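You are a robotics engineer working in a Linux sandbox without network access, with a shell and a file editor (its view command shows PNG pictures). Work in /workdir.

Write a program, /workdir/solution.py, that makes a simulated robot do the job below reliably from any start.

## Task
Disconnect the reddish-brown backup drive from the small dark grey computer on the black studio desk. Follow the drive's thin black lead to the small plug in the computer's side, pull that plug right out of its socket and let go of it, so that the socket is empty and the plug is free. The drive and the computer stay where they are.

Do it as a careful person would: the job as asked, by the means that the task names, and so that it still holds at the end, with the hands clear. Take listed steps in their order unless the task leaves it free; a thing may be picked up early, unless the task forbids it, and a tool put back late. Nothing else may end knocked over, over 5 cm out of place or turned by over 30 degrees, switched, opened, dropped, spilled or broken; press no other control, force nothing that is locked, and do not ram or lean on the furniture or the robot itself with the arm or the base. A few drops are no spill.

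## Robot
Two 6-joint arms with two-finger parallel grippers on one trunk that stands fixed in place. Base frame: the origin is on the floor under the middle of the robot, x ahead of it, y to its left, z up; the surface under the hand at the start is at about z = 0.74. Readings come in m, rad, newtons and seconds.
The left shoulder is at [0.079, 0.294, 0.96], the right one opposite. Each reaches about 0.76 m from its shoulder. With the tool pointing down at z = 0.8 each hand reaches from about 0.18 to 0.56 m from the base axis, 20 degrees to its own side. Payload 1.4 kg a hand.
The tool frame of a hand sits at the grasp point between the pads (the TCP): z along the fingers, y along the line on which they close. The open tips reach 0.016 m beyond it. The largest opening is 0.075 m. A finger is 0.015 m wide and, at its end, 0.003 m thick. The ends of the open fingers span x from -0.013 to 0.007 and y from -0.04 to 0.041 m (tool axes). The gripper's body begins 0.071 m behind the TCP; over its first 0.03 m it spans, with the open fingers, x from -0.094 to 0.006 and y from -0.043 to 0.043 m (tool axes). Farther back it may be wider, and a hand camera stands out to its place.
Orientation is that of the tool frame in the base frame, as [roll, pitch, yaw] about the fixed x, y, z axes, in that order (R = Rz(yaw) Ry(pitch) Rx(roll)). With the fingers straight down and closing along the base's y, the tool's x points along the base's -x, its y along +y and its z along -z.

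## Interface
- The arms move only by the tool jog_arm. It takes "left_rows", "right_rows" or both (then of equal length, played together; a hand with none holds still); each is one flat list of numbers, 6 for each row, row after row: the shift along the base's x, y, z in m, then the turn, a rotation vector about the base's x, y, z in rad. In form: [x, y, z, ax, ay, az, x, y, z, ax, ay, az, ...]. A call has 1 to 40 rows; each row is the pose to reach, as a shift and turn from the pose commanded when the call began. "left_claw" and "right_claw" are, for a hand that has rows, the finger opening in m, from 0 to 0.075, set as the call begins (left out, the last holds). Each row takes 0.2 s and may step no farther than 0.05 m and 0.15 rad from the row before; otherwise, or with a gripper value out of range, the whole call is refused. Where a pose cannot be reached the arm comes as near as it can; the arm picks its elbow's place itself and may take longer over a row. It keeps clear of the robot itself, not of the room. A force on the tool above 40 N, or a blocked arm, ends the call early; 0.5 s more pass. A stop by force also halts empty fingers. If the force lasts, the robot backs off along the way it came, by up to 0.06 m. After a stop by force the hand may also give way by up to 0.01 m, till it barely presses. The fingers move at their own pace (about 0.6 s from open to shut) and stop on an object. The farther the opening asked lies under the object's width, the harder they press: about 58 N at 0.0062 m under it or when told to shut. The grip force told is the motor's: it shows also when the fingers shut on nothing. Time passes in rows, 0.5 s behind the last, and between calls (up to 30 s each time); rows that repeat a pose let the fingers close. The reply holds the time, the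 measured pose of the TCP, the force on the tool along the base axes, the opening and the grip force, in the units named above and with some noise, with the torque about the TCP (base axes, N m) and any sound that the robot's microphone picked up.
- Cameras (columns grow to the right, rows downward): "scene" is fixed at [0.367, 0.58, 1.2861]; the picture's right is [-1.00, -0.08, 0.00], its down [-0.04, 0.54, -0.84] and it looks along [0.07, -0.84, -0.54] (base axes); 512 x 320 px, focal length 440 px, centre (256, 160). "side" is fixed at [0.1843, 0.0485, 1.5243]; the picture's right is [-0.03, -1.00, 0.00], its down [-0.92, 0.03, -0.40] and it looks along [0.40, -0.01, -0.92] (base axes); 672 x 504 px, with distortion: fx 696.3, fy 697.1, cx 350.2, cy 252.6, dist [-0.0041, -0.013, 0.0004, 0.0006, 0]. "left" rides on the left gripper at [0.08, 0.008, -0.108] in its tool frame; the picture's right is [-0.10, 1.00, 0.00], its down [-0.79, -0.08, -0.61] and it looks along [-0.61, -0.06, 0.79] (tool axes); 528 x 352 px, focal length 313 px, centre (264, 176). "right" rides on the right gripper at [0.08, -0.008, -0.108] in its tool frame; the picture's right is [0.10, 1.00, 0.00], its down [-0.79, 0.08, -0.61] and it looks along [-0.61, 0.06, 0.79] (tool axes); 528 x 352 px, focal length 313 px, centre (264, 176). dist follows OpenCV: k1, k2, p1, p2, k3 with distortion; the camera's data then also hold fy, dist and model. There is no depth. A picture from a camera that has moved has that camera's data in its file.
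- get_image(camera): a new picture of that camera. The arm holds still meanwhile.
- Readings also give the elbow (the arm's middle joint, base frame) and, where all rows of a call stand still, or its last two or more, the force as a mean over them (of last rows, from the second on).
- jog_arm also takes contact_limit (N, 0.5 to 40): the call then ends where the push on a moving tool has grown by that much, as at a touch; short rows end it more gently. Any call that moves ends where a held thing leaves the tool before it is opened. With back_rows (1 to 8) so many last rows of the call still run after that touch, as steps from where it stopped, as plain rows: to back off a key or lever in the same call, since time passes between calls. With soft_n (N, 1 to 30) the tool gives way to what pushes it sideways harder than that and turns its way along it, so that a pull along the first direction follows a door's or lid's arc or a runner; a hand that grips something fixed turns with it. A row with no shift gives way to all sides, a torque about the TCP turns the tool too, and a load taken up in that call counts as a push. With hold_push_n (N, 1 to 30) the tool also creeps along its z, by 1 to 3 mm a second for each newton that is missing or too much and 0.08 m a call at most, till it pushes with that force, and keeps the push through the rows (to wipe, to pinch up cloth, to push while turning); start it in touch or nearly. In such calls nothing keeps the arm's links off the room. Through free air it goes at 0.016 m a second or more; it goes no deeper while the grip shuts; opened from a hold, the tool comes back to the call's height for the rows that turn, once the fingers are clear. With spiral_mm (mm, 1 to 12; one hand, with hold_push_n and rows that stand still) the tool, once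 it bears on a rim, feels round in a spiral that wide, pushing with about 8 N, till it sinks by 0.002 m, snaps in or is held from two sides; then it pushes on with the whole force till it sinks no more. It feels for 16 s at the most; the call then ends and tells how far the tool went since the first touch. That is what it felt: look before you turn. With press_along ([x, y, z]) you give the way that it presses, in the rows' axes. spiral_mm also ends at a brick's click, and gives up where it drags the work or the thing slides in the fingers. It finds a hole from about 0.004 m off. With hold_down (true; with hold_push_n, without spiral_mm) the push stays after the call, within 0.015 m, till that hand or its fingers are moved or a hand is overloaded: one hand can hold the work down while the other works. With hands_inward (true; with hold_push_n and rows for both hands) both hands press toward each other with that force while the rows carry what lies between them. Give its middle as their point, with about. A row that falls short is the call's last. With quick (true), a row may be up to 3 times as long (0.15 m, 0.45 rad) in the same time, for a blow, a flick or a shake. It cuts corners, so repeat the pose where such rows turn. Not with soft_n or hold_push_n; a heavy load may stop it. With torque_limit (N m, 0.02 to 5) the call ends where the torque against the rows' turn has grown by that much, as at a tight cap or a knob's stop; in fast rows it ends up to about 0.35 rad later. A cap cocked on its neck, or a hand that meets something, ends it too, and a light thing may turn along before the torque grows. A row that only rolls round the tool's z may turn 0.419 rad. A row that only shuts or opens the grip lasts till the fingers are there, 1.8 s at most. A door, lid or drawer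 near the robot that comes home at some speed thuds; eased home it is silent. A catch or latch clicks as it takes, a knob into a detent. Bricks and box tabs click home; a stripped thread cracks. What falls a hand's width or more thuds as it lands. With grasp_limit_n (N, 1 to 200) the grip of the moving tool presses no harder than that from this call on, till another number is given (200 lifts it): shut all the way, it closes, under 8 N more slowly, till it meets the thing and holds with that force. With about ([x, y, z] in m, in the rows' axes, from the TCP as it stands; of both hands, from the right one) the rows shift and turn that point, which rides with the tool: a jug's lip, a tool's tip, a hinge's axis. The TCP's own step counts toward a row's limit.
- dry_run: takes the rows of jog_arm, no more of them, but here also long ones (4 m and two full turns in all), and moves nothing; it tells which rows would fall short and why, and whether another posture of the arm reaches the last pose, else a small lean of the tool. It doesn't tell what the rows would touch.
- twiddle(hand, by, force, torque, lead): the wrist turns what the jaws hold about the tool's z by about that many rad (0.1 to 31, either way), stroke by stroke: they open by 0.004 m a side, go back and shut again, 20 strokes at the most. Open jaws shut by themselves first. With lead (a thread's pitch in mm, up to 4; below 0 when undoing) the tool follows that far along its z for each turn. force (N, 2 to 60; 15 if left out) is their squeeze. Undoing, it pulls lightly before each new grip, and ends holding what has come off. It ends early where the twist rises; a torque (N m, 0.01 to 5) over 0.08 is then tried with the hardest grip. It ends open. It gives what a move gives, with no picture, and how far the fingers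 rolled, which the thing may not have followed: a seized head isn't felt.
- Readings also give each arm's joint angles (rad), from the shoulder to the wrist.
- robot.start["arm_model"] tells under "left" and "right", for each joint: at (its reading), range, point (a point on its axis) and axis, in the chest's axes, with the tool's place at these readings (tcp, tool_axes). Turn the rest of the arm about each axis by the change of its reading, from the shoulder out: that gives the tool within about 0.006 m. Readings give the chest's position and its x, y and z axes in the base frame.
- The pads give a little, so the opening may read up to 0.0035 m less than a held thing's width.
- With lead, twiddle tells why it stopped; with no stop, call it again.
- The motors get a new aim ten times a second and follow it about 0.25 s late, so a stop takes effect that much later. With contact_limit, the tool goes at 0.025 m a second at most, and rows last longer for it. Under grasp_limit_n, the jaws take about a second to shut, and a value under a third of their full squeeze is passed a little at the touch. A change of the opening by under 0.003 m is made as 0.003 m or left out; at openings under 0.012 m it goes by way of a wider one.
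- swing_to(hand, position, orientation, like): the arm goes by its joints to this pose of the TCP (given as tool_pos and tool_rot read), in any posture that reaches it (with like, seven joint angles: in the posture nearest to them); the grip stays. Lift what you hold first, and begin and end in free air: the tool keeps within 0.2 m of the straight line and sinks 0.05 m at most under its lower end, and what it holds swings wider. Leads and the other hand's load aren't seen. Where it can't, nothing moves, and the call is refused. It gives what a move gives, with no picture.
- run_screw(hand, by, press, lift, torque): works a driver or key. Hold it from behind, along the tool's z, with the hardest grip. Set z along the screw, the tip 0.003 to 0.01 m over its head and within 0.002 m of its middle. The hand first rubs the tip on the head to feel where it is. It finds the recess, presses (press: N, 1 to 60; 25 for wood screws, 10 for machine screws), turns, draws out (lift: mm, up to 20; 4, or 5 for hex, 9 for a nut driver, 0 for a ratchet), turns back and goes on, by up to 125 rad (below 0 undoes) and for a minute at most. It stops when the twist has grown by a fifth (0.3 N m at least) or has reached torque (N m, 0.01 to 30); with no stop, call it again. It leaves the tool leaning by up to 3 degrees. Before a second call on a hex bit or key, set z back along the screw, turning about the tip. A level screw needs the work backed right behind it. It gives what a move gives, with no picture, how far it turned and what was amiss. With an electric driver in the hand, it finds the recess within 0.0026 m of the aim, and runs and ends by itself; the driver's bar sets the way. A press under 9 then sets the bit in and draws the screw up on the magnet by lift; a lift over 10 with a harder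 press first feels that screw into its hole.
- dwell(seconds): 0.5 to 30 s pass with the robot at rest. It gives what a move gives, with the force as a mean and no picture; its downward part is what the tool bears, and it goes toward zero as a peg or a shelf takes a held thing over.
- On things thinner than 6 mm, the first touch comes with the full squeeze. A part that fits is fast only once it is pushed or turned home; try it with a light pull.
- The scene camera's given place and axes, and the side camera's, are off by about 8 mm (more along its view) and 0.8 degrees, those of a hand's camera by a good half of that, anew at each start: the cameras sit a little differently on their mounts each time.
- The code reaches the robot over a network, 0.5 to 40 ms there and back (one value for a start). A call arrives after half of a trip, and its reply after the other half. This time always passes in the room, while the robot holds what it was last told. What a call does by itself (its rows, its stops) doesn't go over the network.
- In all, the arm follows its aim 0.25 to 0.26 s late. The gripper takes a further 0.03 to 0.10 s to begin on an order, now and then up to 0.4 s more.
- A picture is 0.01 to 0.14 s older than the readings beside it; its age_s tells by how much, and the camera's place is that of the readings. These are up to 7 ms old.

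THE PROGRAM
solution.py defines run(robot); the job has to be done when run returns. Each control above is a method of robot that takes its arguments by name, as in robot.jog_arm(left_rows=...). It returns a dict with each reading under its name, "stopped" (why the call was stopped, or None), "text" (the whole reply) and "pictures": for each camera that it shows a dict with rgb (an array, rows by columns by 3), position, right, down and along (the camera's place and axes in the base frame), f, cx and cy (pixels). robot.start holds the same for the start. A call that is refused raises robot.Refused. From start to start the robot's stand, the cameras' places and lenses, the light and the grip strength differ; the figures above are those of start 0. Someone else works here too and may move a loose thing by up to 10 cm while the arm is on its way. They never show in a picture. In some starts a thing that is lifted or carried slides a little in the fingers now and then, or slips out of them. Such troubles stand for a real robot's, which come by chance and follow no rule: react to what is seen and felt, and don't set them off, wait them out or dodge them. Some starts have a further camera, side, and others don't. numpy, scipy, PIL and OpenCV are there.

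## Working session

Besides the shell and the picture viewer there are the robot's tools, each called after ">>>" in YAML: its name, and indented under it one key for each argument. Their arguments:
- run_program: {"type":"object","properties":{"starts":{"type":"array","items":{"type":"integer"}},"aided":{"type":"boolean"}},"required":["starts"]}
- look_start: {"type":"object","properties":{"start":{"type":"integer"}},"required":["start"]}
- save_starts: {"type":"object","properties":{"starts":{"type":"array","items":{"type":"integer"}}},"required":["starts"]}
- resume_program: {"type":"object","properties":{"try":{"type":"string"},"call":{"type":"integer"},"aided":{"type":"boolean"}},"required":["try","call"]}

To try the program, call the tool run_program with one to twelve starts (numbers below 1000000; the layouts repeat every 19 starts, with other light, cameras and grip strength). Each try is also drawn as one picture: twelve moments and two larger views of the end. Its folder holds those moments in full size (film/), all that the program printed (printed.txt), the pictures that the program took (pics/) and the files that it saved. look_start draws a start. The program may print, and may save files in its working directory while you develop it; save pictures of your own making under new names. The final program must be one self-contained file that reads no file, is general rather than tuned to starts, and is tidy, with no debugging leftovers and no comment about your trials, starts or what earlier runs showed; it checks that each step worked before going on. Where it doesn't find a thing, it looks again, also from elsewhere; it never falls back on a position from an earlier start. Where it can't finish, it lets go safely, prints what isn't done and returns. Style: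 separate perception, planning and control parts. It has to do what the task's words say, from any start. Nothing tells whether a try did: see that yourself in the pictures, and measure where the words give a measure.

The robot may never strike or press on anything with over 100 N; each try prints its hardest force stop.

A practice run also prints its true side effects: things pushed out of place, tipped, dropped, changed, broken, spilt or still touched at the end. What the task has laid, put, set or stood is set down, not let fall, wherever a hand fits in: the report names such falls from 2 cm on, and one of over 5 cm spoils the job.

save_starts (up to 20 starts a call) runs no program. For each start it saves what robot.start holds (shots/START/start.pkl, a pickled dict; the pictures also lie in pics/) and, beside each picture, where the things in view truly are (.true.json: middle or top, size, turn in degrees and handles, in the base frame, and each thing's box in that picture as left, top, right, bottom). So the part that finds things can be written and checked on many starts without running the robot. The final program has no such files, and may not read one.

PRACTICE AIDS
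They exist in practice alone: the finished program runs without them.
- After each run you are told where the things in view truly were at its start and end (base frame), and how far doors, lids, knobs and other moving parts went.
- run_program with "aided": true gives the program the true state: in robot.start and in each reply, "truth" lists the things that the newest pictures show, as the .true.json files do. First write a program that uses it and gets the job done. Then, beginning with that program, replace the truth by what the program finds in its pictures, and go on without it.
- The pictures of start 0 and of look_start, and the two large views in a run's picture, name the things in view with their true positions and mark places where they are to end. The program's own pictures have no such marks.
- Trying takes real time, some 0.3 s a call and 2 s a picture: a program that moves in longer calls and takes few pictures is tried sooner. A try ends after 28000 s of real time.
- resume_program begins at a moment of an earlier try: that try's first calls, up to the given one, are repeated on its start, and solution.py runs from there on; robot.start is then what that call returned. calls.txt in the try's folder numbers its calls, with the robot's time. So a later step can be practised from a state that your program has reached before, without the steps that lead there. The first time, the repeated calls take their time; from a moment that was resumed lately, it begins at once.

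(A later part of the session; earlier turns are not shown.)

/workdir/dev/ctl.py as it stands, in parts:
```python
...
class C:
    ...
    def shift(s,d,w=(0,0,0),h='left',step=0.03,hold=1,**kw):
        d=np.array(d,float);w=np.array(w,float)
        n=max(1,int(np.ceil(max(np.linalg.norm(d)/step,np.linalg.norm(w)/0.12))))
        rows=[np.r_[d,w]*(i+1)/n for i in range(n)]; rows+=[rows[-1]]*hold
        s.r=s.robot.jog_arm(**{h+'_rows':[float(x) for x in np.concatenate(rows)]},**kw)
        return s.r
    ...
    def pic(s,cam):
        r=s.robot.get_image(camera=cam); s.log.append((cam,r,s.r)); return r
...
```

```bash
cd /workdir; cat dev/t_coarse.py dev/t_survey.py dev/calibf.py dev/mont.py; ls runs/006_start3 runs/006_start3/pics | head -50; cat runs/006_start3/out.txt | cut -c1-220 | head -70; python3 -c "
import pickle;s=pickle.load(open('shots/0/start.pkl','rb'));print(s.keys());print(s['arm_model']['left'])"
```

```text
from lib import *; import time
for i in shots():
    s,P=shot(i); T=truecomp(P); t0=time.time()
    pics=[Picture(s['pictures'][c]) for c in ('scene','side') if c in s['pictures']]
    d,ds=find_drive(pics); d1,ds1=find_drive(pics[:1]); D=P[:2]+(0.075,-0.152)
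    o=f'{i} drive {(d-D)*1000} {ds:.2f} | {(d1-D)*1000} {ds1:.2f}'
    for p,dd in zip(pics,(d1,d)):
        c,sc=find_computer(p,dd); e=T.step_to(c); o+=f' || {e[:3]*1000} {np.degrees(e[5]):.1f} s={sc:.2f}'
    print(o,f'{time.time()-t0:.1f}s')
from lib import *; import time
ims=[]
for d in sorted(glob.glob('../runs/006_*')):
    L=pickle.load(open(d+'/log.pkl','rb')); P=plug_of_run(d); T=truecomp(P)
    pic=Picture(L[0][1]['pictures']['left']); t0=time.time()
    pose,sc=fit(pic,computer_shape(),pic.camera.inverse()@T,SIDE_MIDDLE,np.array([.025,.025,.02,.07,.07,.07]),20000)
    so,ss=find_socket(pic,pose)
    e=T.step_to(pic.camera@pose)
    print(d[-7:],e[:3]*1000,np.degrees(e[3:]),f'{sc:.2f}',so*1000,f'{ss:.2f} {time.time()-t0:.1f}s')
    im=canvas(pic,2); draw(im,pic,computer_shape(),pose,2); draw(im,pic,plug_shape(),pose@at(so),2,(0,255,255)); ims.append(im[:360,:760])
tile(ims[:6],2)
from lib import *; from scipy.optimize import minimize
np.set_printoptions(precision=2)
# vertices (x, y outward, z) mm
names=['tipi','tipo','knee','oc','ii','ib','ik','ifar','g0','g1']
q0=np.array([[6.3,0.3,14],[6.3,2.8,13.5],[6,7.5,-14.5],[6,22.2,-52],[6,1.5,5],[6,4.5,-60],[-6.3,0.3,16],[-32,1.5,-18],[6,3,-54.5],[-6,3,-54.5]],float)
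E_=[(0,1,3,0.7),(1,2,10,1),(2,3,14,1),(4,5,14,1),(0,6,5,0.7),(6,7,12,1),(8,9,6,0.5)]
def mk(q,w):
    q=q.reshape(-1,3)/1000; e=[]
    for s in(-1,1):
        v=(q+(0,w/2,0))*(1,s,1); e+=[(v[a],v[b],n,k) for a,b,n,k in E_]
    return Shape(e)
V=[]
def add(items):
    pics=[(Picture(p),r['left_opening']) for p,r in items]; pic,w=pics[0]
    g=pic.camera.inverse()@toolpose(items[0][1])
    pose,sc=fit(pic,mk(q0,w),g,np.zeros(3),np.array([.004,.004,.004,.012,.012,.012]),6000)
    V.append([pics,g,pose])
for d in sorted(glob.glob('../runs/006_*')):
    L=pickle.load(open(d+'/log.pkl','rb')); add([(L[k][1]['pictures']['left'],L[k][2]) for k in (0,1,2)])
for i in [0,1,2]+list(range(13,40)):
    s,P=shot(i); add([(s['pictures']['left'],s)])
S=np.array([1e-3]*3+[1e-2]*3)
q=q0.ravel().copy()
def P6(pose,x): return pose.stepped(np.atleast_2d(x)*S)
def camerr(v): 
    a,b=v[1].inverse(),v[2].inverse(); return a.step_to(b)
for it in range(8):
    bl=1.5 if it<3 else 1.0
    for v in V:
        shs=[mk(q,w) for _,w in v[0]]
        def fg(x):
            X=np.r_[[x],x+0.1*np.eye(6),x-0.1*np.eye(6)]; P=P6(v[2],X)
            s=-100*np.mean([sh.score(p,P,bl) for sh,(p,_) in zip(shs,v[0])],axis=0)
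            r=Rotation.from_matrix(P.rot@v[1].rot.T).as_rotvec(); s=s+0.3*((r/0.008)**2).sum(1)
            return s[0],(s[1:7]-s[7:])/0.2
        r=minimize(fg,np.zeros(6),jac=True,method='BFGS',options=dict(maxiter=25)); v[2]=P6(v[2],r.x)[0]
    def f(x):
        c={}; tot=[]
        for v in V:
            for p,w in v[0]:
                w=round(w,3)
                if w not in c: c[w]=mk(x,w)
                tot.append(c[w].score(p,P6(v[2],np.zeros(6)),bl)[0])
        return -100*np.mean(tot)+0.02*((x-q0.ravel())**2).sum()
    r=minimize(f,q,method='BFGS',options=dict(eps=0.05,maxiter=6)); q=r.x
    E=np.array([camerr(v) for v in V])*np.r_[[1000]*3,[57.3]*3]; print(r.fun,E.mean(0),E.std(0))
print(dict(zip(names,np.round(q.reshape(-1,3),1).tolist())))
T=np.array([(v[1].inverse()@v[2]).pos for v in V])*1000; print('tcp shift',T.mean(0),T.std(0),np.abs(T).max(0))
print(np.array([mk(q,v[0][0][1]).score(v[0][0][0],P6(v[2],np.zeros(6)),1.0)[0] for v in V]))
ims=[]
for v in V[0:12:2]:
    pic,w=v[0][len(ims)%len(v[0])]; im=canvas(pic,2); draw(im,pic,mk(q,w),v[2],2); ims.append(im[240:640,100:1000])
tile(ims,2)
import sys,cv2,numpy as np
def mont(files,out,cols=3,g=0.6,k=1.0):
    ims=[]
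    for f in files:
        a=cv2.imread(f) if isinstance(f,str) else f
        a=(255*(a/255.)**g).astype(np.uint8)
        s=min(528*k/a.shape[1],352*k/a.shape[0]); a=cv2.resize(a,None,fx=s,fy=s,interpolation=cv2.INTER_CUBIC)
        im=np.zeros((int(352*k),int(528*k),3),np.uint8); im[:a.shape[0],:a.shape[1]]=a[:im.shape[0],:im.shape[1]]
        if isinstance(f,str): cv2.putText(im,'/'.join(f.split('/')[-3::2]),(3,12),0,0.4,(0,255,255),1)
        ims.append(im)
    while len(ims)%cols: ims.append(ims[0]*0)
    cv2.imwrite(out,np.vstack([np.hstack(ims[i:i+cols]) for i in range(0,len(ims),cols)]))
if __name__=='__main__':
    mont(sys.argv[3:],'dev/m.png',int(sys.argv[1]),k=float(sys.argv[2]))
runs/006_start3:
calls.txt
film
film.png
log.pkl
out.txt
pics
printed.txt
solution.py

runs/006_start3/pics:
000_left.json
000_left.png
000_right.json
000_right.png
000_scene.json
000_scene.png
000_side.json
000_side.png
003_left.json
003_left.png
006_left.json
006_left.png
009_left.json
009_left.png
012_left.json
012_left.png
016_left.json
016_left.png
018_left.json
018_left.png
026_left.json
026_left.png
031_left.json
031_left.png
033_left.json
033_left.png
037_left.json
037_left.png
[0.535 0.032 0.79 ]
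survey 3.8 [0.5363, 0.1151, 0.891] [-179.   -59.5  -97.4] F [-5.7, -1.3, 0.8] T [0.09, -0.01, -0.05] op 0.0751 0.2 [0.042, 1.133, 0.0, 0.922, 1.204, 0.536, 1.426] None
survey 4.7 [0.5384, 0.1142, 0.8875] [-179.2  -59.6  -96.6] F [-1.0, 0.0, 2.0] T [0.07, -0.01, -0.04] op 0.0751 0.0 [0.042, 1.133, 0.0, 0.937, 1.168, 0.532, 1.452] None
   truth [('backup drive plug', [0.535, 0.032, 0.79], 81.0, 90, None), ('backup drive lead', [0.584, 0.046, 0.827], None, None, [[0.61, -0.033, 0.875], [0.554, 0.09, 0.795], [0.534, 0.062, 0.788], [0.61, -0.033, 0.875]])
(0, 0.045, 0.07) 7.6 [0.5331, 0.0778, 0.8516] [178.5 -46.1 -88.4] F [5.6, 1.1, -1.4] T [-0.07, 0.01, -0.04] op 0.036 0.0 [0.15, 0.965, 0.0, 1.262, 0.768, 0.777, 1.801] None
(0, 0.045, 0.07) 8.6 [0.533, 0.0776, 0.857] [179.1 -44.8 -89.3] F [-1.3, 0.3, -0.7] T [-0.08, -0.01, -0.01] op 0.036 0.0 [0.155, 0.955, 0.0, 1.243, 0.801, 0.799, 1.789] None
(0, 0.02, 0.03) 9.9 [0.5364, 0.0523, 0.8304] [-178.9  -40.1  -91.3] F [-4.7, 1.3, 1.3] T [-0.03, 0.0, -0.09] op 0.036 0.0 [0.22, 1.004, 0.0, 1.215, 0.733, 0.892, 1.843] None
(0, 0.02, 0.03) 10.8 [0.5392, 0.0502, 0.8252] [-178.3  -40.2  -91. ] F [0.0, 1.7, 1.7] T [-0.08, 0.01, -0.02] op 0.036 0.0 [0.225, 1.012, 0.0, 1.222, 0.7, 0.895, 1.861] None
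(0, 0.006, 0.005) 12.0 [0.5345, 0.0385, 0.7943] [-179.7  -40.1  -90.3] F [-4.2, 2.1, 2.1] T [-0.01, 0.01, -0.04] op 0.036 1.0 [0.25, 1.075, 0.0, 1.23, 0.628, 0.897, 1.888] None
(0, 0.006, 0.005) 12.9 [0.5347, 0.0382, 0.7942] [179.9 -40.  -89.7] F [-5.0, 1.1, 2.2] T [0.0, -0.06, -0.07] op 0.036 0.4 [0.25, 1.075, 0.0, 1.23, 0.63, 0.899, 1.899] None
shut 14.7 [0.5381, 0.0381, 0.7944] [-179.   -39.9  -90. ] F [-3.9, 0.5, 1.7] T [0.06, 0.1, -0.13] op 0.0156 60.1 [0.25, 1.075, 0.0, 1.23, 0.613, 0.904, 1.904] None
   truth [('backup drive plug', [0.535, 0.032, 0.79], -179.0, 90, None), ('backup drive lead', [0.583, 0.042, 0.82], None, None, [[0.61, -0.033, 0.875], [0.552, 0.084, 0.778], [0.534, 0.067, 0.786], [0.61, -0.033, 0.875]
pull 6 15.8 [0.5393, 0.0405, 0.7945] [-179.3  -39.9  -89.6] F [-0.1, -1.9, 0.5] T [0.11, 0.22, -0.12] op 0.0153 59.9 [0.246, 1.077, 0.0, 1.225, 0.62, 0.906, 1.902] None
pull 12 17.0 [0.5396, 0.041, 0.7945] [-179.4  -39.8  -89.5] F [2.0, -3.9, 0.7] T [0.16, 0.35, -0.04] op 0.0153 60.0 [0.244, 1.077, 0.0, 1.223, 0.621, 0.906, 1.902] None
pull 18 18.1 [0.5397, 0.0415, 0.7945] [-179.4  -39.9  -89.5] F [2.2, -5.5, 0.5] T [0.16, 0.41, -0.01] op 0.0153 60.2 [0.243, 1.079, 0.0, 1.225, 0.621, 0.904, 1.902] None
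pull 24 19.2 [0.5397, 0.0421, 0.7942] [-179.2  -40.   -89.7] F [3.5, -8.5, -0.6] T [0.21, 0.43, 0.13] op 0.0153 60.1 [0.241, 1.079, 0.0, 1.225, 0.62, 0.902, 1.899] None
pull 30 20.4 [0.5397, 0.0425, 0.7941] [-179.   -40.2  -90. ] F [6.0, -9.3, 0.8] T [0.26, 0.44, 0.23] op 0.0156 60.2 [0.239, 1.079, 0.0, 1.227, 0.616, 0.899, 1.894] None
pull 36 21.5 [0.543, 0.0643, 0.798] [-177.   -41.2  -92.3] F [4.0, -2.4, 0.4] T [0.12, -0.15, -0.08] op 0.0156 60.0 [0.192, 1.073, 0.0, 1.23, 0.639, 0.873, 1.815] None
   truth [('backup drive plug', [0.539, 0.055, 0.793], 151.0, 91, None), ('backup drive lead', [0.582, 0.051, 0.824], None, None, [[0.61, -0.033, 0.875], [0.56, 0.104, 0.782], [0.54, 0.09, 0.789], [0.61, -0.033, 0.875]])
down 23.2 [0.558, 0.0673, 0.7882] [-177.3  -37.8  -92.7] F [-3.9, -1.6, 5.1] T [0.02, -0.15, -0.07] op 0.0156 60.1 [0.19, 1.159, 0.0, 1.061, 0.752, 0.929, 1.787] None
down 24.6 [0.5631, 0.0666, 0.7829] [-176.2  -37.4  -92.9] F [-0.6, -4.8, 6.4] T [0.14, -0.15, -0.19] op 0.0153 59.4 [0.192, 1.175, 0.0, 1.049, 0.731, 0.939, 1.796] None
down 25.9 [0.5648, 0.0661, 0.7793] [-176.7  -37.2  -92.6] F [-1.9, -5.3, 8.3] T [0.2, -0.21, -0.22] op 0.0153 59.9 [0.194, 1.196, 0.0, 1.021, 0.745, 0.941, 1.798] None
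   truth [('backup drive plug', [0.562, 0.055, 0.777], -147.0, 88, None), ('backup drive lead', [0.593, 0.05, 0.817], None, None, [[0.61, -0.033, 0.875], [0.583, 0.103, 0.769], [0.565, 0.094, 0.773], [0.61, -0.033, 0.875
open 27.7 [0.5528, 0.0881, 0.7531] [176.2 -33.3 -85.6] F [-2.0, -1.4, 5.8] T [-0.05, -0.06, 0.0] op 0.0354 0.1 [0.168, 1.216, 0.0, 1.045, 0.796, 0.991, 1.82] None
   truth [('backup drive plug', [0.578, 0.042, 0.748], 157.0, 90, None), ('backup drive lead', [0.608, 0.042, 0.808], None, None, [[0.614, 0.086, 0.753], [0.595, 0.077, 0.746], [0.61, -0.033, 0.875], [0.61, -0.033, 0.875
up 28.8 [0.5315, 0.1232, 0.7611] [169.8 -27.7 -81.6] F [5.2, -1.6, -2.3] T [-0.08, -0.01, 0.02] op 0.0354 0.0 [0.12, 1.162, 0.0, 1.079, 0.956, 1.061, 1.778] None
survey 30.6 [0.5365, 0.1179, 0.8914] [-179.6  -58.5  -96.5] F [0.3, 0.4, -1.2] T [0.06, -0.01, 0.01] op 0.0751 0.0 [0.037, 1.121, 0.0, 0.932, 1.199, 0.553, 1.436] None
   truth [('backup drive plug', [0.578, 0.042, 0.748], 157.0, 90, None), ('backup drive lead', [0.608, 0.042, 0.808], None, None, [[0.614, 0.086, 0.753], [0.595, 0.077, 0.746], [0.61, -0.033, 0.875], [0.61, -0.033, 0.875
dict_keys(['stopped', 'text', 'time_s', 'left_tool_pos', 'left_tool_rot', 'left_wrist_force', 'left_wrist_torque', 'left_opening', 'left_gripper_force', 'left_joint angles', 'left_elbow', 'right_tool_pos', 'right_tool_rot', 'right_wrist_force', 'right_wrist_torque', 'right_opening', 'right_gripper_force', 'right_joint angles', 'right_elbow', 'chest position', 'chest axes', 'pictures', 'arm_model'])
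{'at': [0.2817, 0.23126, 0.0, 1.53764, 1.36834, 1.57725, 0.28205], 'range': [[-2.58309, 3.01942], [-1.53589, 2.05949], [0.0, 0.0], [0.03491, 3.05433], [-1.53589, 1.53589], [0.03491, 3.10669], [-2.05949, 2.05949]], 'point': [[0.06, 0.3, -0.0409], [0.0792, 0.2944, 0.0], [0.0792, 0.2944, 0.0], [0.1373, 0.2776, 0.257], [0.3794, 0.2075, 0.2676], [0.4177, 0.1965, 0.1938], [0.3799, 0.2076, 0.1583]], 'axis': [[0.0, 0.0, -1.0], [0.278, 0.9606, 0.0], [0.0, 0.0, 0.0], [0.278, 0.9606, 0.0], [0.278, 0.9606, 0.0], [0.9606, -0.278, 0.0043], [-0.0059, -0.0049, 1.0]], 'slides': [False, False, False, False, False, False, False], 'tcp': [0.3367, 0.2083, 0.027], 'tool_axes': [[-1.0, -0.0003, -0.0059], [-0.0003, 1.0, 0.0049], [0.0059, 0.0049, -1.0]]}
```

View /workdir/start0/pics/000_scene.png

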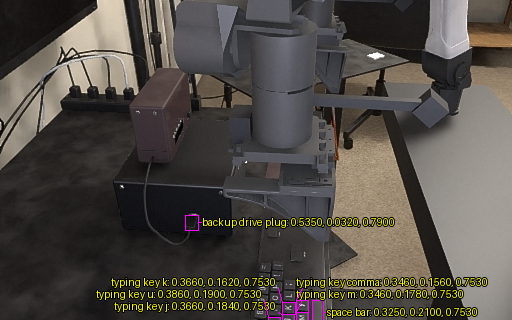

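```bash
cd /workdir; python3 dev/mont.py 3 1.0 runs/006_start3/pics/0{03,09,12,16,18,26,31,33,37}_left.png; nproc; python3 -c "import cv2,scipy,numpy;print(cv2.__version__,scipy.__version__,numpy.__version__)"
```

```text
2
4.12.0 1.16.1 2.3.5
```

View /workdir/dev/m.png

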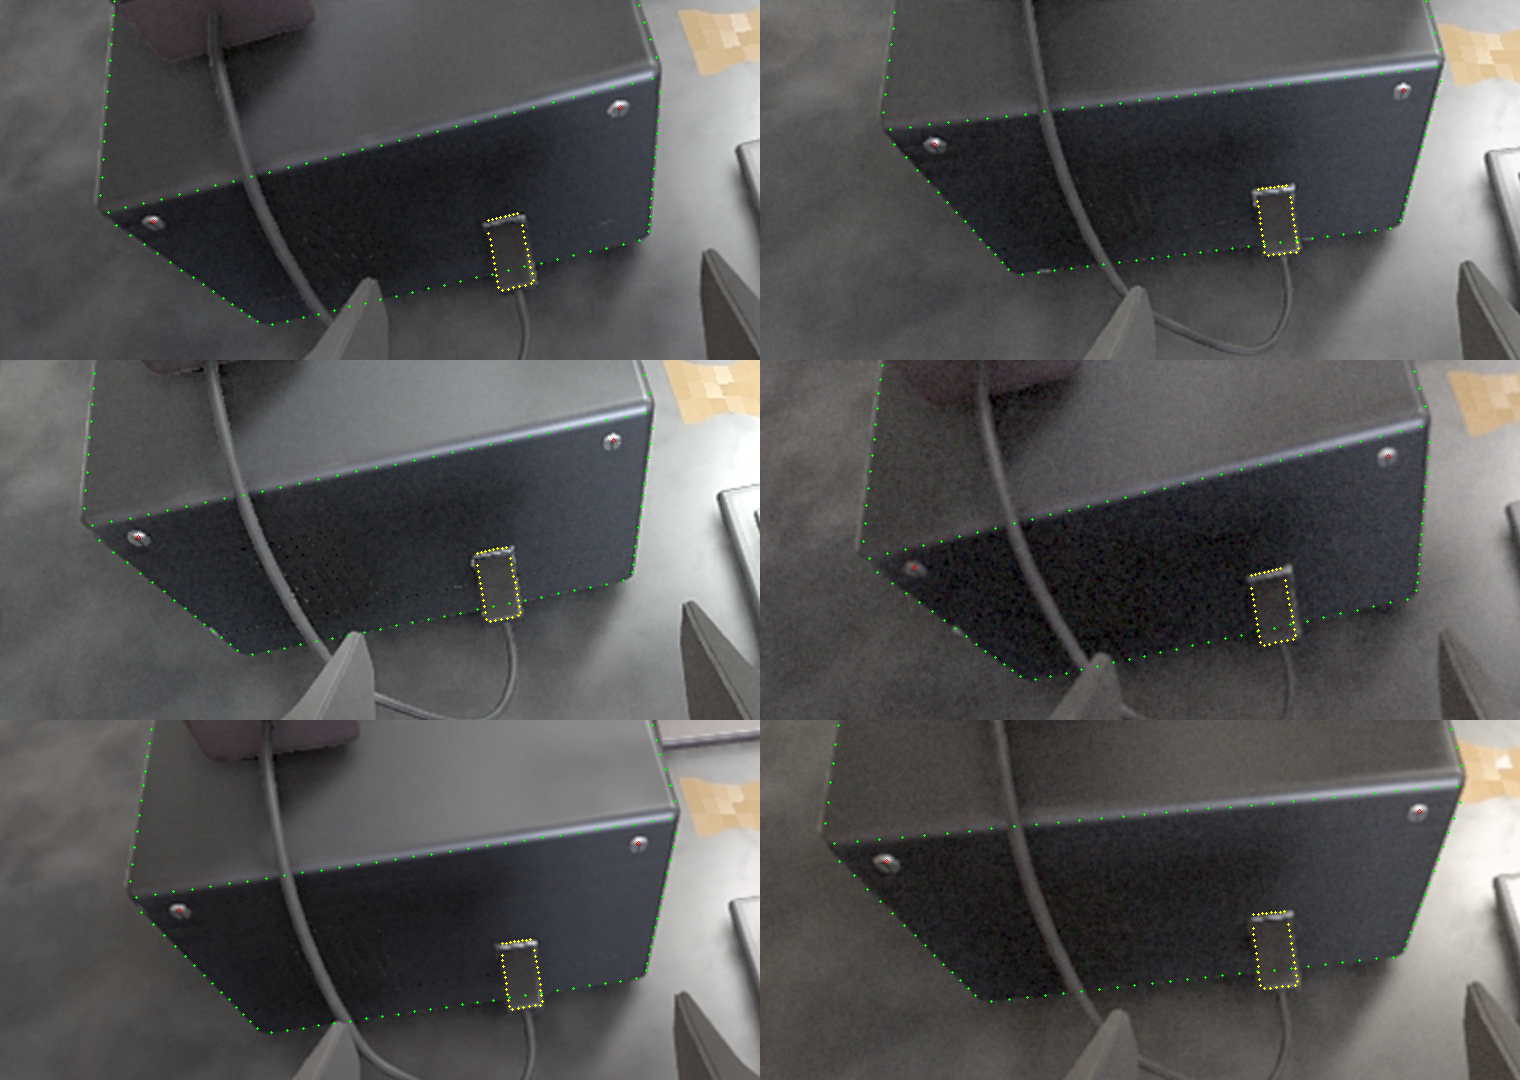

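```bash
cd /workdir/dev; python3 t_coarse.py; python3 t_survey.py
```

```text
0 drive [0. 5.] 1.46 | [-15. -25.] 0.94 || [-13.2 -11.4  -1.1] -0.7 s=0.47 || [  1.    3.2 -12. ] -0.3 s=0.53 0.9s
1 drive [ 0. -5.] 1.31 | [ 0. -5.] 0.86 || [-1.5 -3.9  1.4] -0.4 s=0.56 || [ 0.1 -9.5 -5.4] -0.2 s=0.45 0.9s
2 drive [ 5. -5.] 1.34 | [-25.  40.] 0.87 || [-10.6  -7.6  -9.2] 0.4 s=0.52 || [ 5.7  2.3 -9.9] -0.1 s=0.48 0.8s
3 drive [15.  5.] 1.49 | [ 0. 20.] 0.74 || [  2.4 -19.   -2.1] 0.7 s=0.45 || [ 5.8 -2.8 -7.3] -0.3 s=0.47 0.8s
4 drive [15. -5.] 1.32 | [15. 40.] 0.76 || [16.9 -3.3  2.2] 0.3 s=0.54 || [-1.8 -2.9 -8.8] -0.1 s=0.50 0.8s
5 drive [ 5. 10.] 1.43 | [-10.  10.] 0.92 || [-2.4  7.2 -1.7] 0.9 s=0.37 || [  9.8   7.5 -10. ] 0.9 s=0.40 0.9s
6 drive [0. 5.] 1.19 | [-15.  35.] 0.36 || [  7.2  -3.7 -13.3] 0.5 s=0.49 || [  2.6  10.2 -10.5] 0.3 s=0.47 0.8s
7 drive [-15.  -5.] 1.14 | [ 0. 10.] 0.68 || [ 1.2 -5.5 -5.6] -1.1 s=0.54 || [ 0.2  1.7 -4.6] 0.1 s=0.34 0.8s
8 drive [ 5. -5.] 1.28 | [-10.  40.] 0.84 || [-13.9  -2.7  -1.1] 3.4 s=0.25 || [  4.5  -5.  -13.3] -0.1 s=0.45 0.8s
9 drive [0. 5.] 1.40 | [ 0. 65.] 0.50 || [ -1.8   0.4 -10.3] -0.4 s=0.51 || [ 2.5 -0.4 -7.1] 0.3 s=0.39 0.8s
10 drive [ 0. -5.] 1.86 | [ 0. -5.] 0.90 || [-3.4  3.3 -5.1] 0.7 s=0.54 || [  0.1   6.1 -13.6] -0.1 s=0.41 0.8s
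11 drive [ 5. 10.] 1.59 | [ 5. -5.] 0.87 || [-1.7 -8.  -4. ] 0.4 s=0.51 || [  6.9   6.5 -12.1] 0.2 s=0.38 0.8s
12 drive [-15.  10.] 1.44 | [-15. -20.] 0.90 || [-18.2 -12.3   4.8] -1.1 s=0.54 || [-2.1 -6.2 -8.1] -0.3 s=0.48 0.8s
13 drive [ 5. -5.] 1.81 | [ 5. -5.] 0.93 || [  3.2 -12.3  -2.8] -0.2 s=0.52 || [ 11.8  -3.9 -11.1] 0.3 s=0.39 0.8s
14 drive [-25.  -5.] 1.23 | [-25.  40.] 0.70 || [-19.5  -8.6 -16.6] -0.1 s=0.35 || [ -8.7  -5.9 -14.7] -0.4 s=0.43 0.9s
15 drive [ 5. 70.] 0.97 | [35. 10.] 0.77 || [-4.2 -0.3  4.7] -0.1 s=0.33 || [ 1.7  4.2 -4. ] -0.2 s=0.50 0.9s
16 drive [20. -5.] 1.01 | [-10.  70.] 0.43 || [-10.6 -10.2 -14.4] -0.2 s=0.57 || [ 62.9 -51.5  -5.4] -0.9 s=0.29 0.9s
17 drive [ 5. -5.] 1.46 | [  5. -50.] 0.88 || [-3.  -5.5  4.5] -0.4 s=0.56 || [ 4.   1.6 -6.3] 0.5 s=0.47 0.9s
18 drive [ 5. 10.] 1.19 | [ 5. 10.] 0.74 || [  2.3 -20.9  -5. ] 0.1 s=0.54 || [  9.5 -10.5 -15.8] -0.1 s=0.43 0.9s
19 drive [ 0. 35.] 1.47 | [ 0. 65.] 0.82 || [-4.1 16.  -9.5] 2.3 s=0.28 || [-2.4 -4.2 -9.7] 0.4 s=0.50 0.9s
20 drive [15. -5.] 1.34 | [45. 10.] 0.75 || [ 2.8 -6.5 -0.9] 0.4 s=0.42 || [  0.4  -4.1 -20.8] 0.1 s=0.48 0.9s
21 drive [20. -5.] 1.15 | [ 20. -50.] 0.87 || [  5.9 -10.3   2.2] 2.6 s=0.45 || [  7.4 -10.1  -8.2] 0.2 s=0.51 0.8s
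22 drive [15.  5.] 1.71 | [ 15. -10.] 0.89 || [ 8.1 -8.8 -0.8] 0.5 s=0.44 || [  1.8  11.9 -18.9] -0.1 s=0.47 0.8s
23 drive [15. -5.] 1.68 | [15. -5.] 0.89 || [  9.4 -15.4 -10.3] 0.5 s=0.59 || [  6.9  -5.6 -13.2] 0.3 s=0.40 0.8s
24 drive [ 5. -5.] 0.99 | [ 5. 55.] 0.34 || [ 4.7 -5.7  3.9] 0.1 s=0.49 || [-53.   -6.1  -5.5] 11.3 s=0.27 0.8s
25 drive [  0. -10.] 1.63 | [ 15. -10.] 0.86 || [ 4.3 -3.4 -2.3] 0.4 s=0.34 || [  0.6  -1.3 -14.1] -0.2 s=0.44 0.8s
26 drive [ 0. -5.] 1.63 | [-15.  -5.] 0.91 || [ -5.6 -17.3  -4.5] 0.0 s=0.39 || [  2.3 -14.9  -7.6] 0.6 s=0.48 0.8s
27 drive [50. 10.] 0.99 | [50. 10.] 0.61 || [ 0.2 12.9 -9.6] 0.1 s=0.39 || [ 33.6 -75.6  -4.6] 19.9 s=0.28 0.8s
28 drive [30.  5.] 0.88 | [-15.   5.] 0.34 || [  3.1 -10.1 -15.2] -0.6 s=0.43 || [ -1.    1.6 -15.6] 0.1 s=0.39 0.8s
29 drive [ 0. 10.] 1.34 | [ 0. -5.] 0.85 || [ -0.6 -14.7   3.1] -2.7 s=0.41 || [  1.6   1.9 -11.6] 0.5 s=0.38 0.8s
30 drive [ 5. -5.] 0.80 | [ 5. -5.] 0.56 || [ 8.6 -4.7 -4.5] 0.5 s=0.53 || [-2.9  2.2 -5.4] 0.3 s=0.33 0.8s
31 drive [ 0. -5.] 1.62 | [ 0. -5.] 0.82 || [ -3.8  -3.6 -11.9] -0.1 s=0.62 || [  9.3  -8.3 -15.6] 0.0 s=0.46 0.8s
32 drive [20. -5.] 1.11 | [ 20. -20.] 0.90 || [10.8 -1.8  2.3] -0.0 s=0.56 || [ 0.3 -2.5 -6.6] -0.2 s=0.45 0.8s
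33 drive [ 35. -35.] 1.53 | [ 35. -50.] 0.96 || [13.1 -8.2 15.5] 1.1 s=0.37 || [  4.8  -3.  -14.8] 0.2 s=0.43 0.8s
34 drive [20. 55.] 0.62 | [-25.  40.] 0.37 || [  0.2   2.8 -10.3] -0.0 s=0.53 || [11.  -5.  -3.1] 0.8 s=0.41 0.9s
35 drive [ 5. 10.] 1.37 | [-25.  10.] 0.90 || [-18.1   1.9 -11.4] 0.0 s=0.51 || [-10.2  -6.4 -12. ] 0.2 s=0.42 0.8s
36 drive [-10.  55.] 0.55 | [-10.  55.] 0.55 || [ -6.2  -5.8 -24.4] -1.2 s=0.53 || [  3.9   1.9 -13.3] -0.4 s=0.31 0.8s
37 drive [ 5. -5.] 1.19 | [ 5. -5.] 0.87 || [-58.   10.3 -12.1] -15.9 s=0.26 || [  7.3   5.4 -12.7] -0.0 s=0.37 0.8s
38 drive [0. 5.] 1.56 | [0. 5.] 0.69 || [ 7.4  2.2 -0. ] 0.4 s=0.48 || [ 19.2  -4.3 -16.2] -0.6 s=0.49 0.8s
39 drive [ 0. 10.] 1.69 | [ 0. 10.] 0.84 || [ -1.1 -15.4   1.7] 1.1 s=0.31 || [  9.7   2.5 -10.7] -0.1 s=0.46 0.8s
start10 [-3.9 -2.5 -0.8] [-2.3  4.1  1.1] 0.70 [-35.   0.  50.] 0.54 0.4s
start11 [  1.  -11.    0.3] [-2.5 -3.8 -1. ] 0.67 [-35.   0.  50.] 0.56 0.4s
start12 [  3.6 -12.6   3.1] [-3.   0.6  0.9] 0.67 [-35.   0.  50.] 0.63 0.4s
_start3 [ 1.9 -2.8 -5.2] [-1.   3.3  0.3] 0.62 [-34.   0.  50.] 0.55 0.4s
_start4 [  3.9  -4.6 -10.5] [ 0.5 -1.9 -0.7] 0.71 [-36.   0.  50.] 0.59 0.4s
_start5 [  1.6 -10.9  15.9] [-4.  -5.7 -1.4] 0.66 [-35.   0.  50.] 0.57 0.4s
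_start6 [ -2.6  -4.7 -11.9] [ 0.7 -2.1 -0.9] 0.70 [-35.   0.  51.] 0.45 0.4s
_start7 [-0.7 -9.5  0.8] [-1.8 -3.4 -1.3] 0.66 [-34.   0.  50.] 0.55 0.4s
_start8 [  4.4   0.1 -12. ] [0.2 2.  0.2] 0.71 [-34.   0.  50.] 0.61 0.4s
_start9 [ -3.  -6. -10.] [-2.5  4.4  1.4] 0.70 [-36.   0.  49.] 0.50 0.4s
```

```bash
cd /workdir; cat runs/006_start3/calls.txt | cut -c1-120 | sed -n 15,30p
cat > dev/exp4.py <<'E'
def run(robot):
    np.set_printoptions(suppress=True,precision=4,linewidth=200)
    c=C(robot)
    for i in range(16):
        c.shift((0,0.01,0),step=0.005); r=c.r
        print(i,r['left_tool_pos'],r['left_wrist_force'],r['left_opening'],r['stopped'])
        if i%4==3: c.pic('left')
        if r['stopped']: break
    c.pic('left'); c.pic('scene')
E
cat dev/ctl.py dev/exp4.py > solution.py
```

```text
15 14.7 s jog_arm
16 14.7 s get_image
17 15.8 s jog_arm
18 17.0 s jog_arm
19 18.1 s jog_arm
20 19.2 s jog_arm
21 20.4 s jog_arm
22 21.5 s jog_arm
23 21.5 s get_image
24 23.2 s jog_arm
25 24.6 s jog_arm
26 25.9 s jog_arm
27 25.9 s get_image
28 27.7 s jog_arm
29 27.7 s get_image
30 28.8 s jog_arm
```

>>> resume_program:
  try: "006_start3"
  call: 25
  aided: true

```text
start 3: the program ran to its end; ended at 43 s after 22 calls; force stops 0; side effects: disk plug is still touched; disk lead is still touched; picture: runs/007_start3/film.png
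truly, at the start (base frame, m): backup drive plug middle [0.535, 0.032, 0.79], turned 81.0 degrees; trackpad middle [0.368, -0.225, 0.744], turned -93.0 degrees; lock key middle [0.4, 0.005, 0.753], slid to -0.0 (shut 0.0, open 0.003); typing key full stop middle [0.346, 0.135, 0.753], slid to -0.0 (shut 0.0, open 0.002); typing key comma middle [0.346, 0.156, 0.753], slid to -0.0 (shut 0.0, open 0.002); typing key solidus middle [0.346, 0.113, 0.753], slid to -0.0 (shut 0.0, open 0.002); typing key m middle [0.346, 0.178, 0.753], slid to -0.0 (shut 0.0, open 0.002); typing key l middle [0.366, 0.141, 0.753], slid to -0.0 (shut 0.0, open 0.002); typing key k middle [0.366, 0.162, 0.753], slid to -0.0 (shut 0.0, open 0.002); typing key semicolon middle [0.366, 0.119, 0.753], slid to -0.0 (shut 0.0, open 0.002); space bar middle [0.325, 0.21, 0.753], slid to -0.0 (shut 0.0, open 0.003); typing key n middle [0.346, 0.199, 0.753], slid to -0.0 (shut 0.0, open 0.002); typing key j middle [0.366, 0.184, 0.753], slid to -0.0 (shut 0.0, open 0.002); typing key o middle [0.386, 0.147, 0.753], slid to -0.0 (shut 0.0, open 0.002); typing key p middle [0.386, 0.125, 0.753], slid to -0.0 (shut 0.0, open 0.002); enter key middle [0.357, 0.05, 0.753], slid to -0.0 (shut 0.0, open 0.003)
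truly, at the end (base frame, m): backup drive plug middle [0.561, 0.178, 0.795], turned 144.0 degrees; backup drive lead middle [0.586, 0.119, 0.825]; typing key eight middle [0.406, 0.174, 0.753], slid to -0.0 (shut 0.0, open 0.002); typing key seven middle [0.406, 0.196, 0.753], slid to -0.0 (shut 0.0, open 0.002); typing key nine middle [0.406, 0.153, 0.753], slid to -0.0 (shut 0.0, open 0.002); typing key six middle [0.406, 0.217, 0.753], slid to -0.0 (shut 0.0, open 0.002); typing key zero middle [0.406, 0.131, 0.753], slid to -0.0 (shut 0.0, open 0.002); typing key hyphen-minus middle [0.406, 0.11, 0.753], slid to -0.0 (shut 0.0, open 0.002); typing key u middle [0.386, 0.19, 0.753], slid to -0.0 (shut 0.0, open 0.002); typing key i middle [0.386, 0.168, 0.753], slid to -0.0 (shut 0.0, open 0.002); typing key y middle [0.386, 0.211, 0.753], slid to -0.0 (shut 0.0, open 0.002); typing key o middle [0.386, 0.147, 0.753], slid to -0.0 (shut 0.0, open 0.002); typing key equals sign middle [0.406, 0.088, 0.753], slid to -0.0 (shut 0.0, open 0.002); typing key p middle [0.386, 0.125, 0.753], slid to -0.0 (shut 0.0, open 0.002); typing key left square bracket middle [0.386, 0.104, 0.753], slid to -0.0 (shut 0.0, open 0.002); typing key k middle [0.366, 0.162, 0.753], slid to -0.0 (shut 0.0, open 0.002)
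truly, parts that move: lock key slides from 0 (shut) to 3 (open) mm: -0 at the start, -0 to -0 on the way, -0 at the end; typing key full stop slides from 0 (shut) to 2 (open) mm: -0 at the start, -0 to -0 on the way, -0 at the end; typing key comma slides from 0 (shut) to 2 (open) mm: -0 at the start, -0 to -0 on the way, -0 at the end; typing key solidus slides from 0 (shut) to 2 (open) mm: -0 at the start, -0 to -0 on the way, -0 at the end; typing key m slides from 0 (shut) to 2 (open) mm: -0 at the start, -0 to -0 on the way, -0 at the end; typing key l slides from 0 (shut) to 2 (open) mm: -0 at the start, -0 to -0 on the way, -0 at the end; typing key k slides from 0 (shut) to 2 (open) mm: -0 at the start, -0 to -0 on the way, -0 at the end; typing key semicolon slides from 0 (shut) to 2 (open) mm: -0 at the start, -0 to -0 on the way, -0 at the end
0 [0.5624, 0.0681, 0.7826] [-2.5, -6.3, 6.7] 0.0153 None
1 [0.564, 0.0727, 0.7846] [2.7, -7.1, 6.0] 0.0153 None
2 [0.5662, 0.0823, 0.786] [3.6, -7.5, 6.3] 0.0153 None
3 [0.5663, 0.0877, 0.7875] [-1.5, -8.5, 7.2] 0.0153 None
4 [0.567, 0.0921, 0.7896] [4.8, -9.8, 6.7] 0.0153 None
5 [0.5666, 0.1034, 0.7899] [1.0, -10.5, 6.4] 0.0153 None
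6 [0.5676, 0.1094, 0.7925] [-1.2, -11.3, 7.2] 0.0153 None
7 [0.5676, 0.1192, 0.7934] [-1.1, -13.4, 7.5] 0.0153 None
8 [0.5681, 0.1238, 0.7958] [0.0, -12.4, 8.8] 0.0153 None
9 [0.5693, 0.128, 0.7993] [-1.3, -13.8, 8.1] 0.0153 None
10 [0.5661, 0.1453, 0.7966] [-1.2, -12.1, 7.8] 0.0153 None
11 [0.5654, 0.1475, 0.7971] [-1.9, -14.5, 8.7] 0.0153 None
12 [0.5655, 0.1554, 0.7967] [-0.7, -15.6, 7.7] 0.0153 None
13 [0.5645, 0.1746, 0.795] [-1.8, -13.0, 7.8] 0.0153 None
14 [0.5635, 0.1764, 0.7962] [-1.7, -15.5, 8.4] 0.0153 None
15 [0.5647, 0.1903, 0.7984] [-1.8, -13.3, 7.5] 0.0153 None
```

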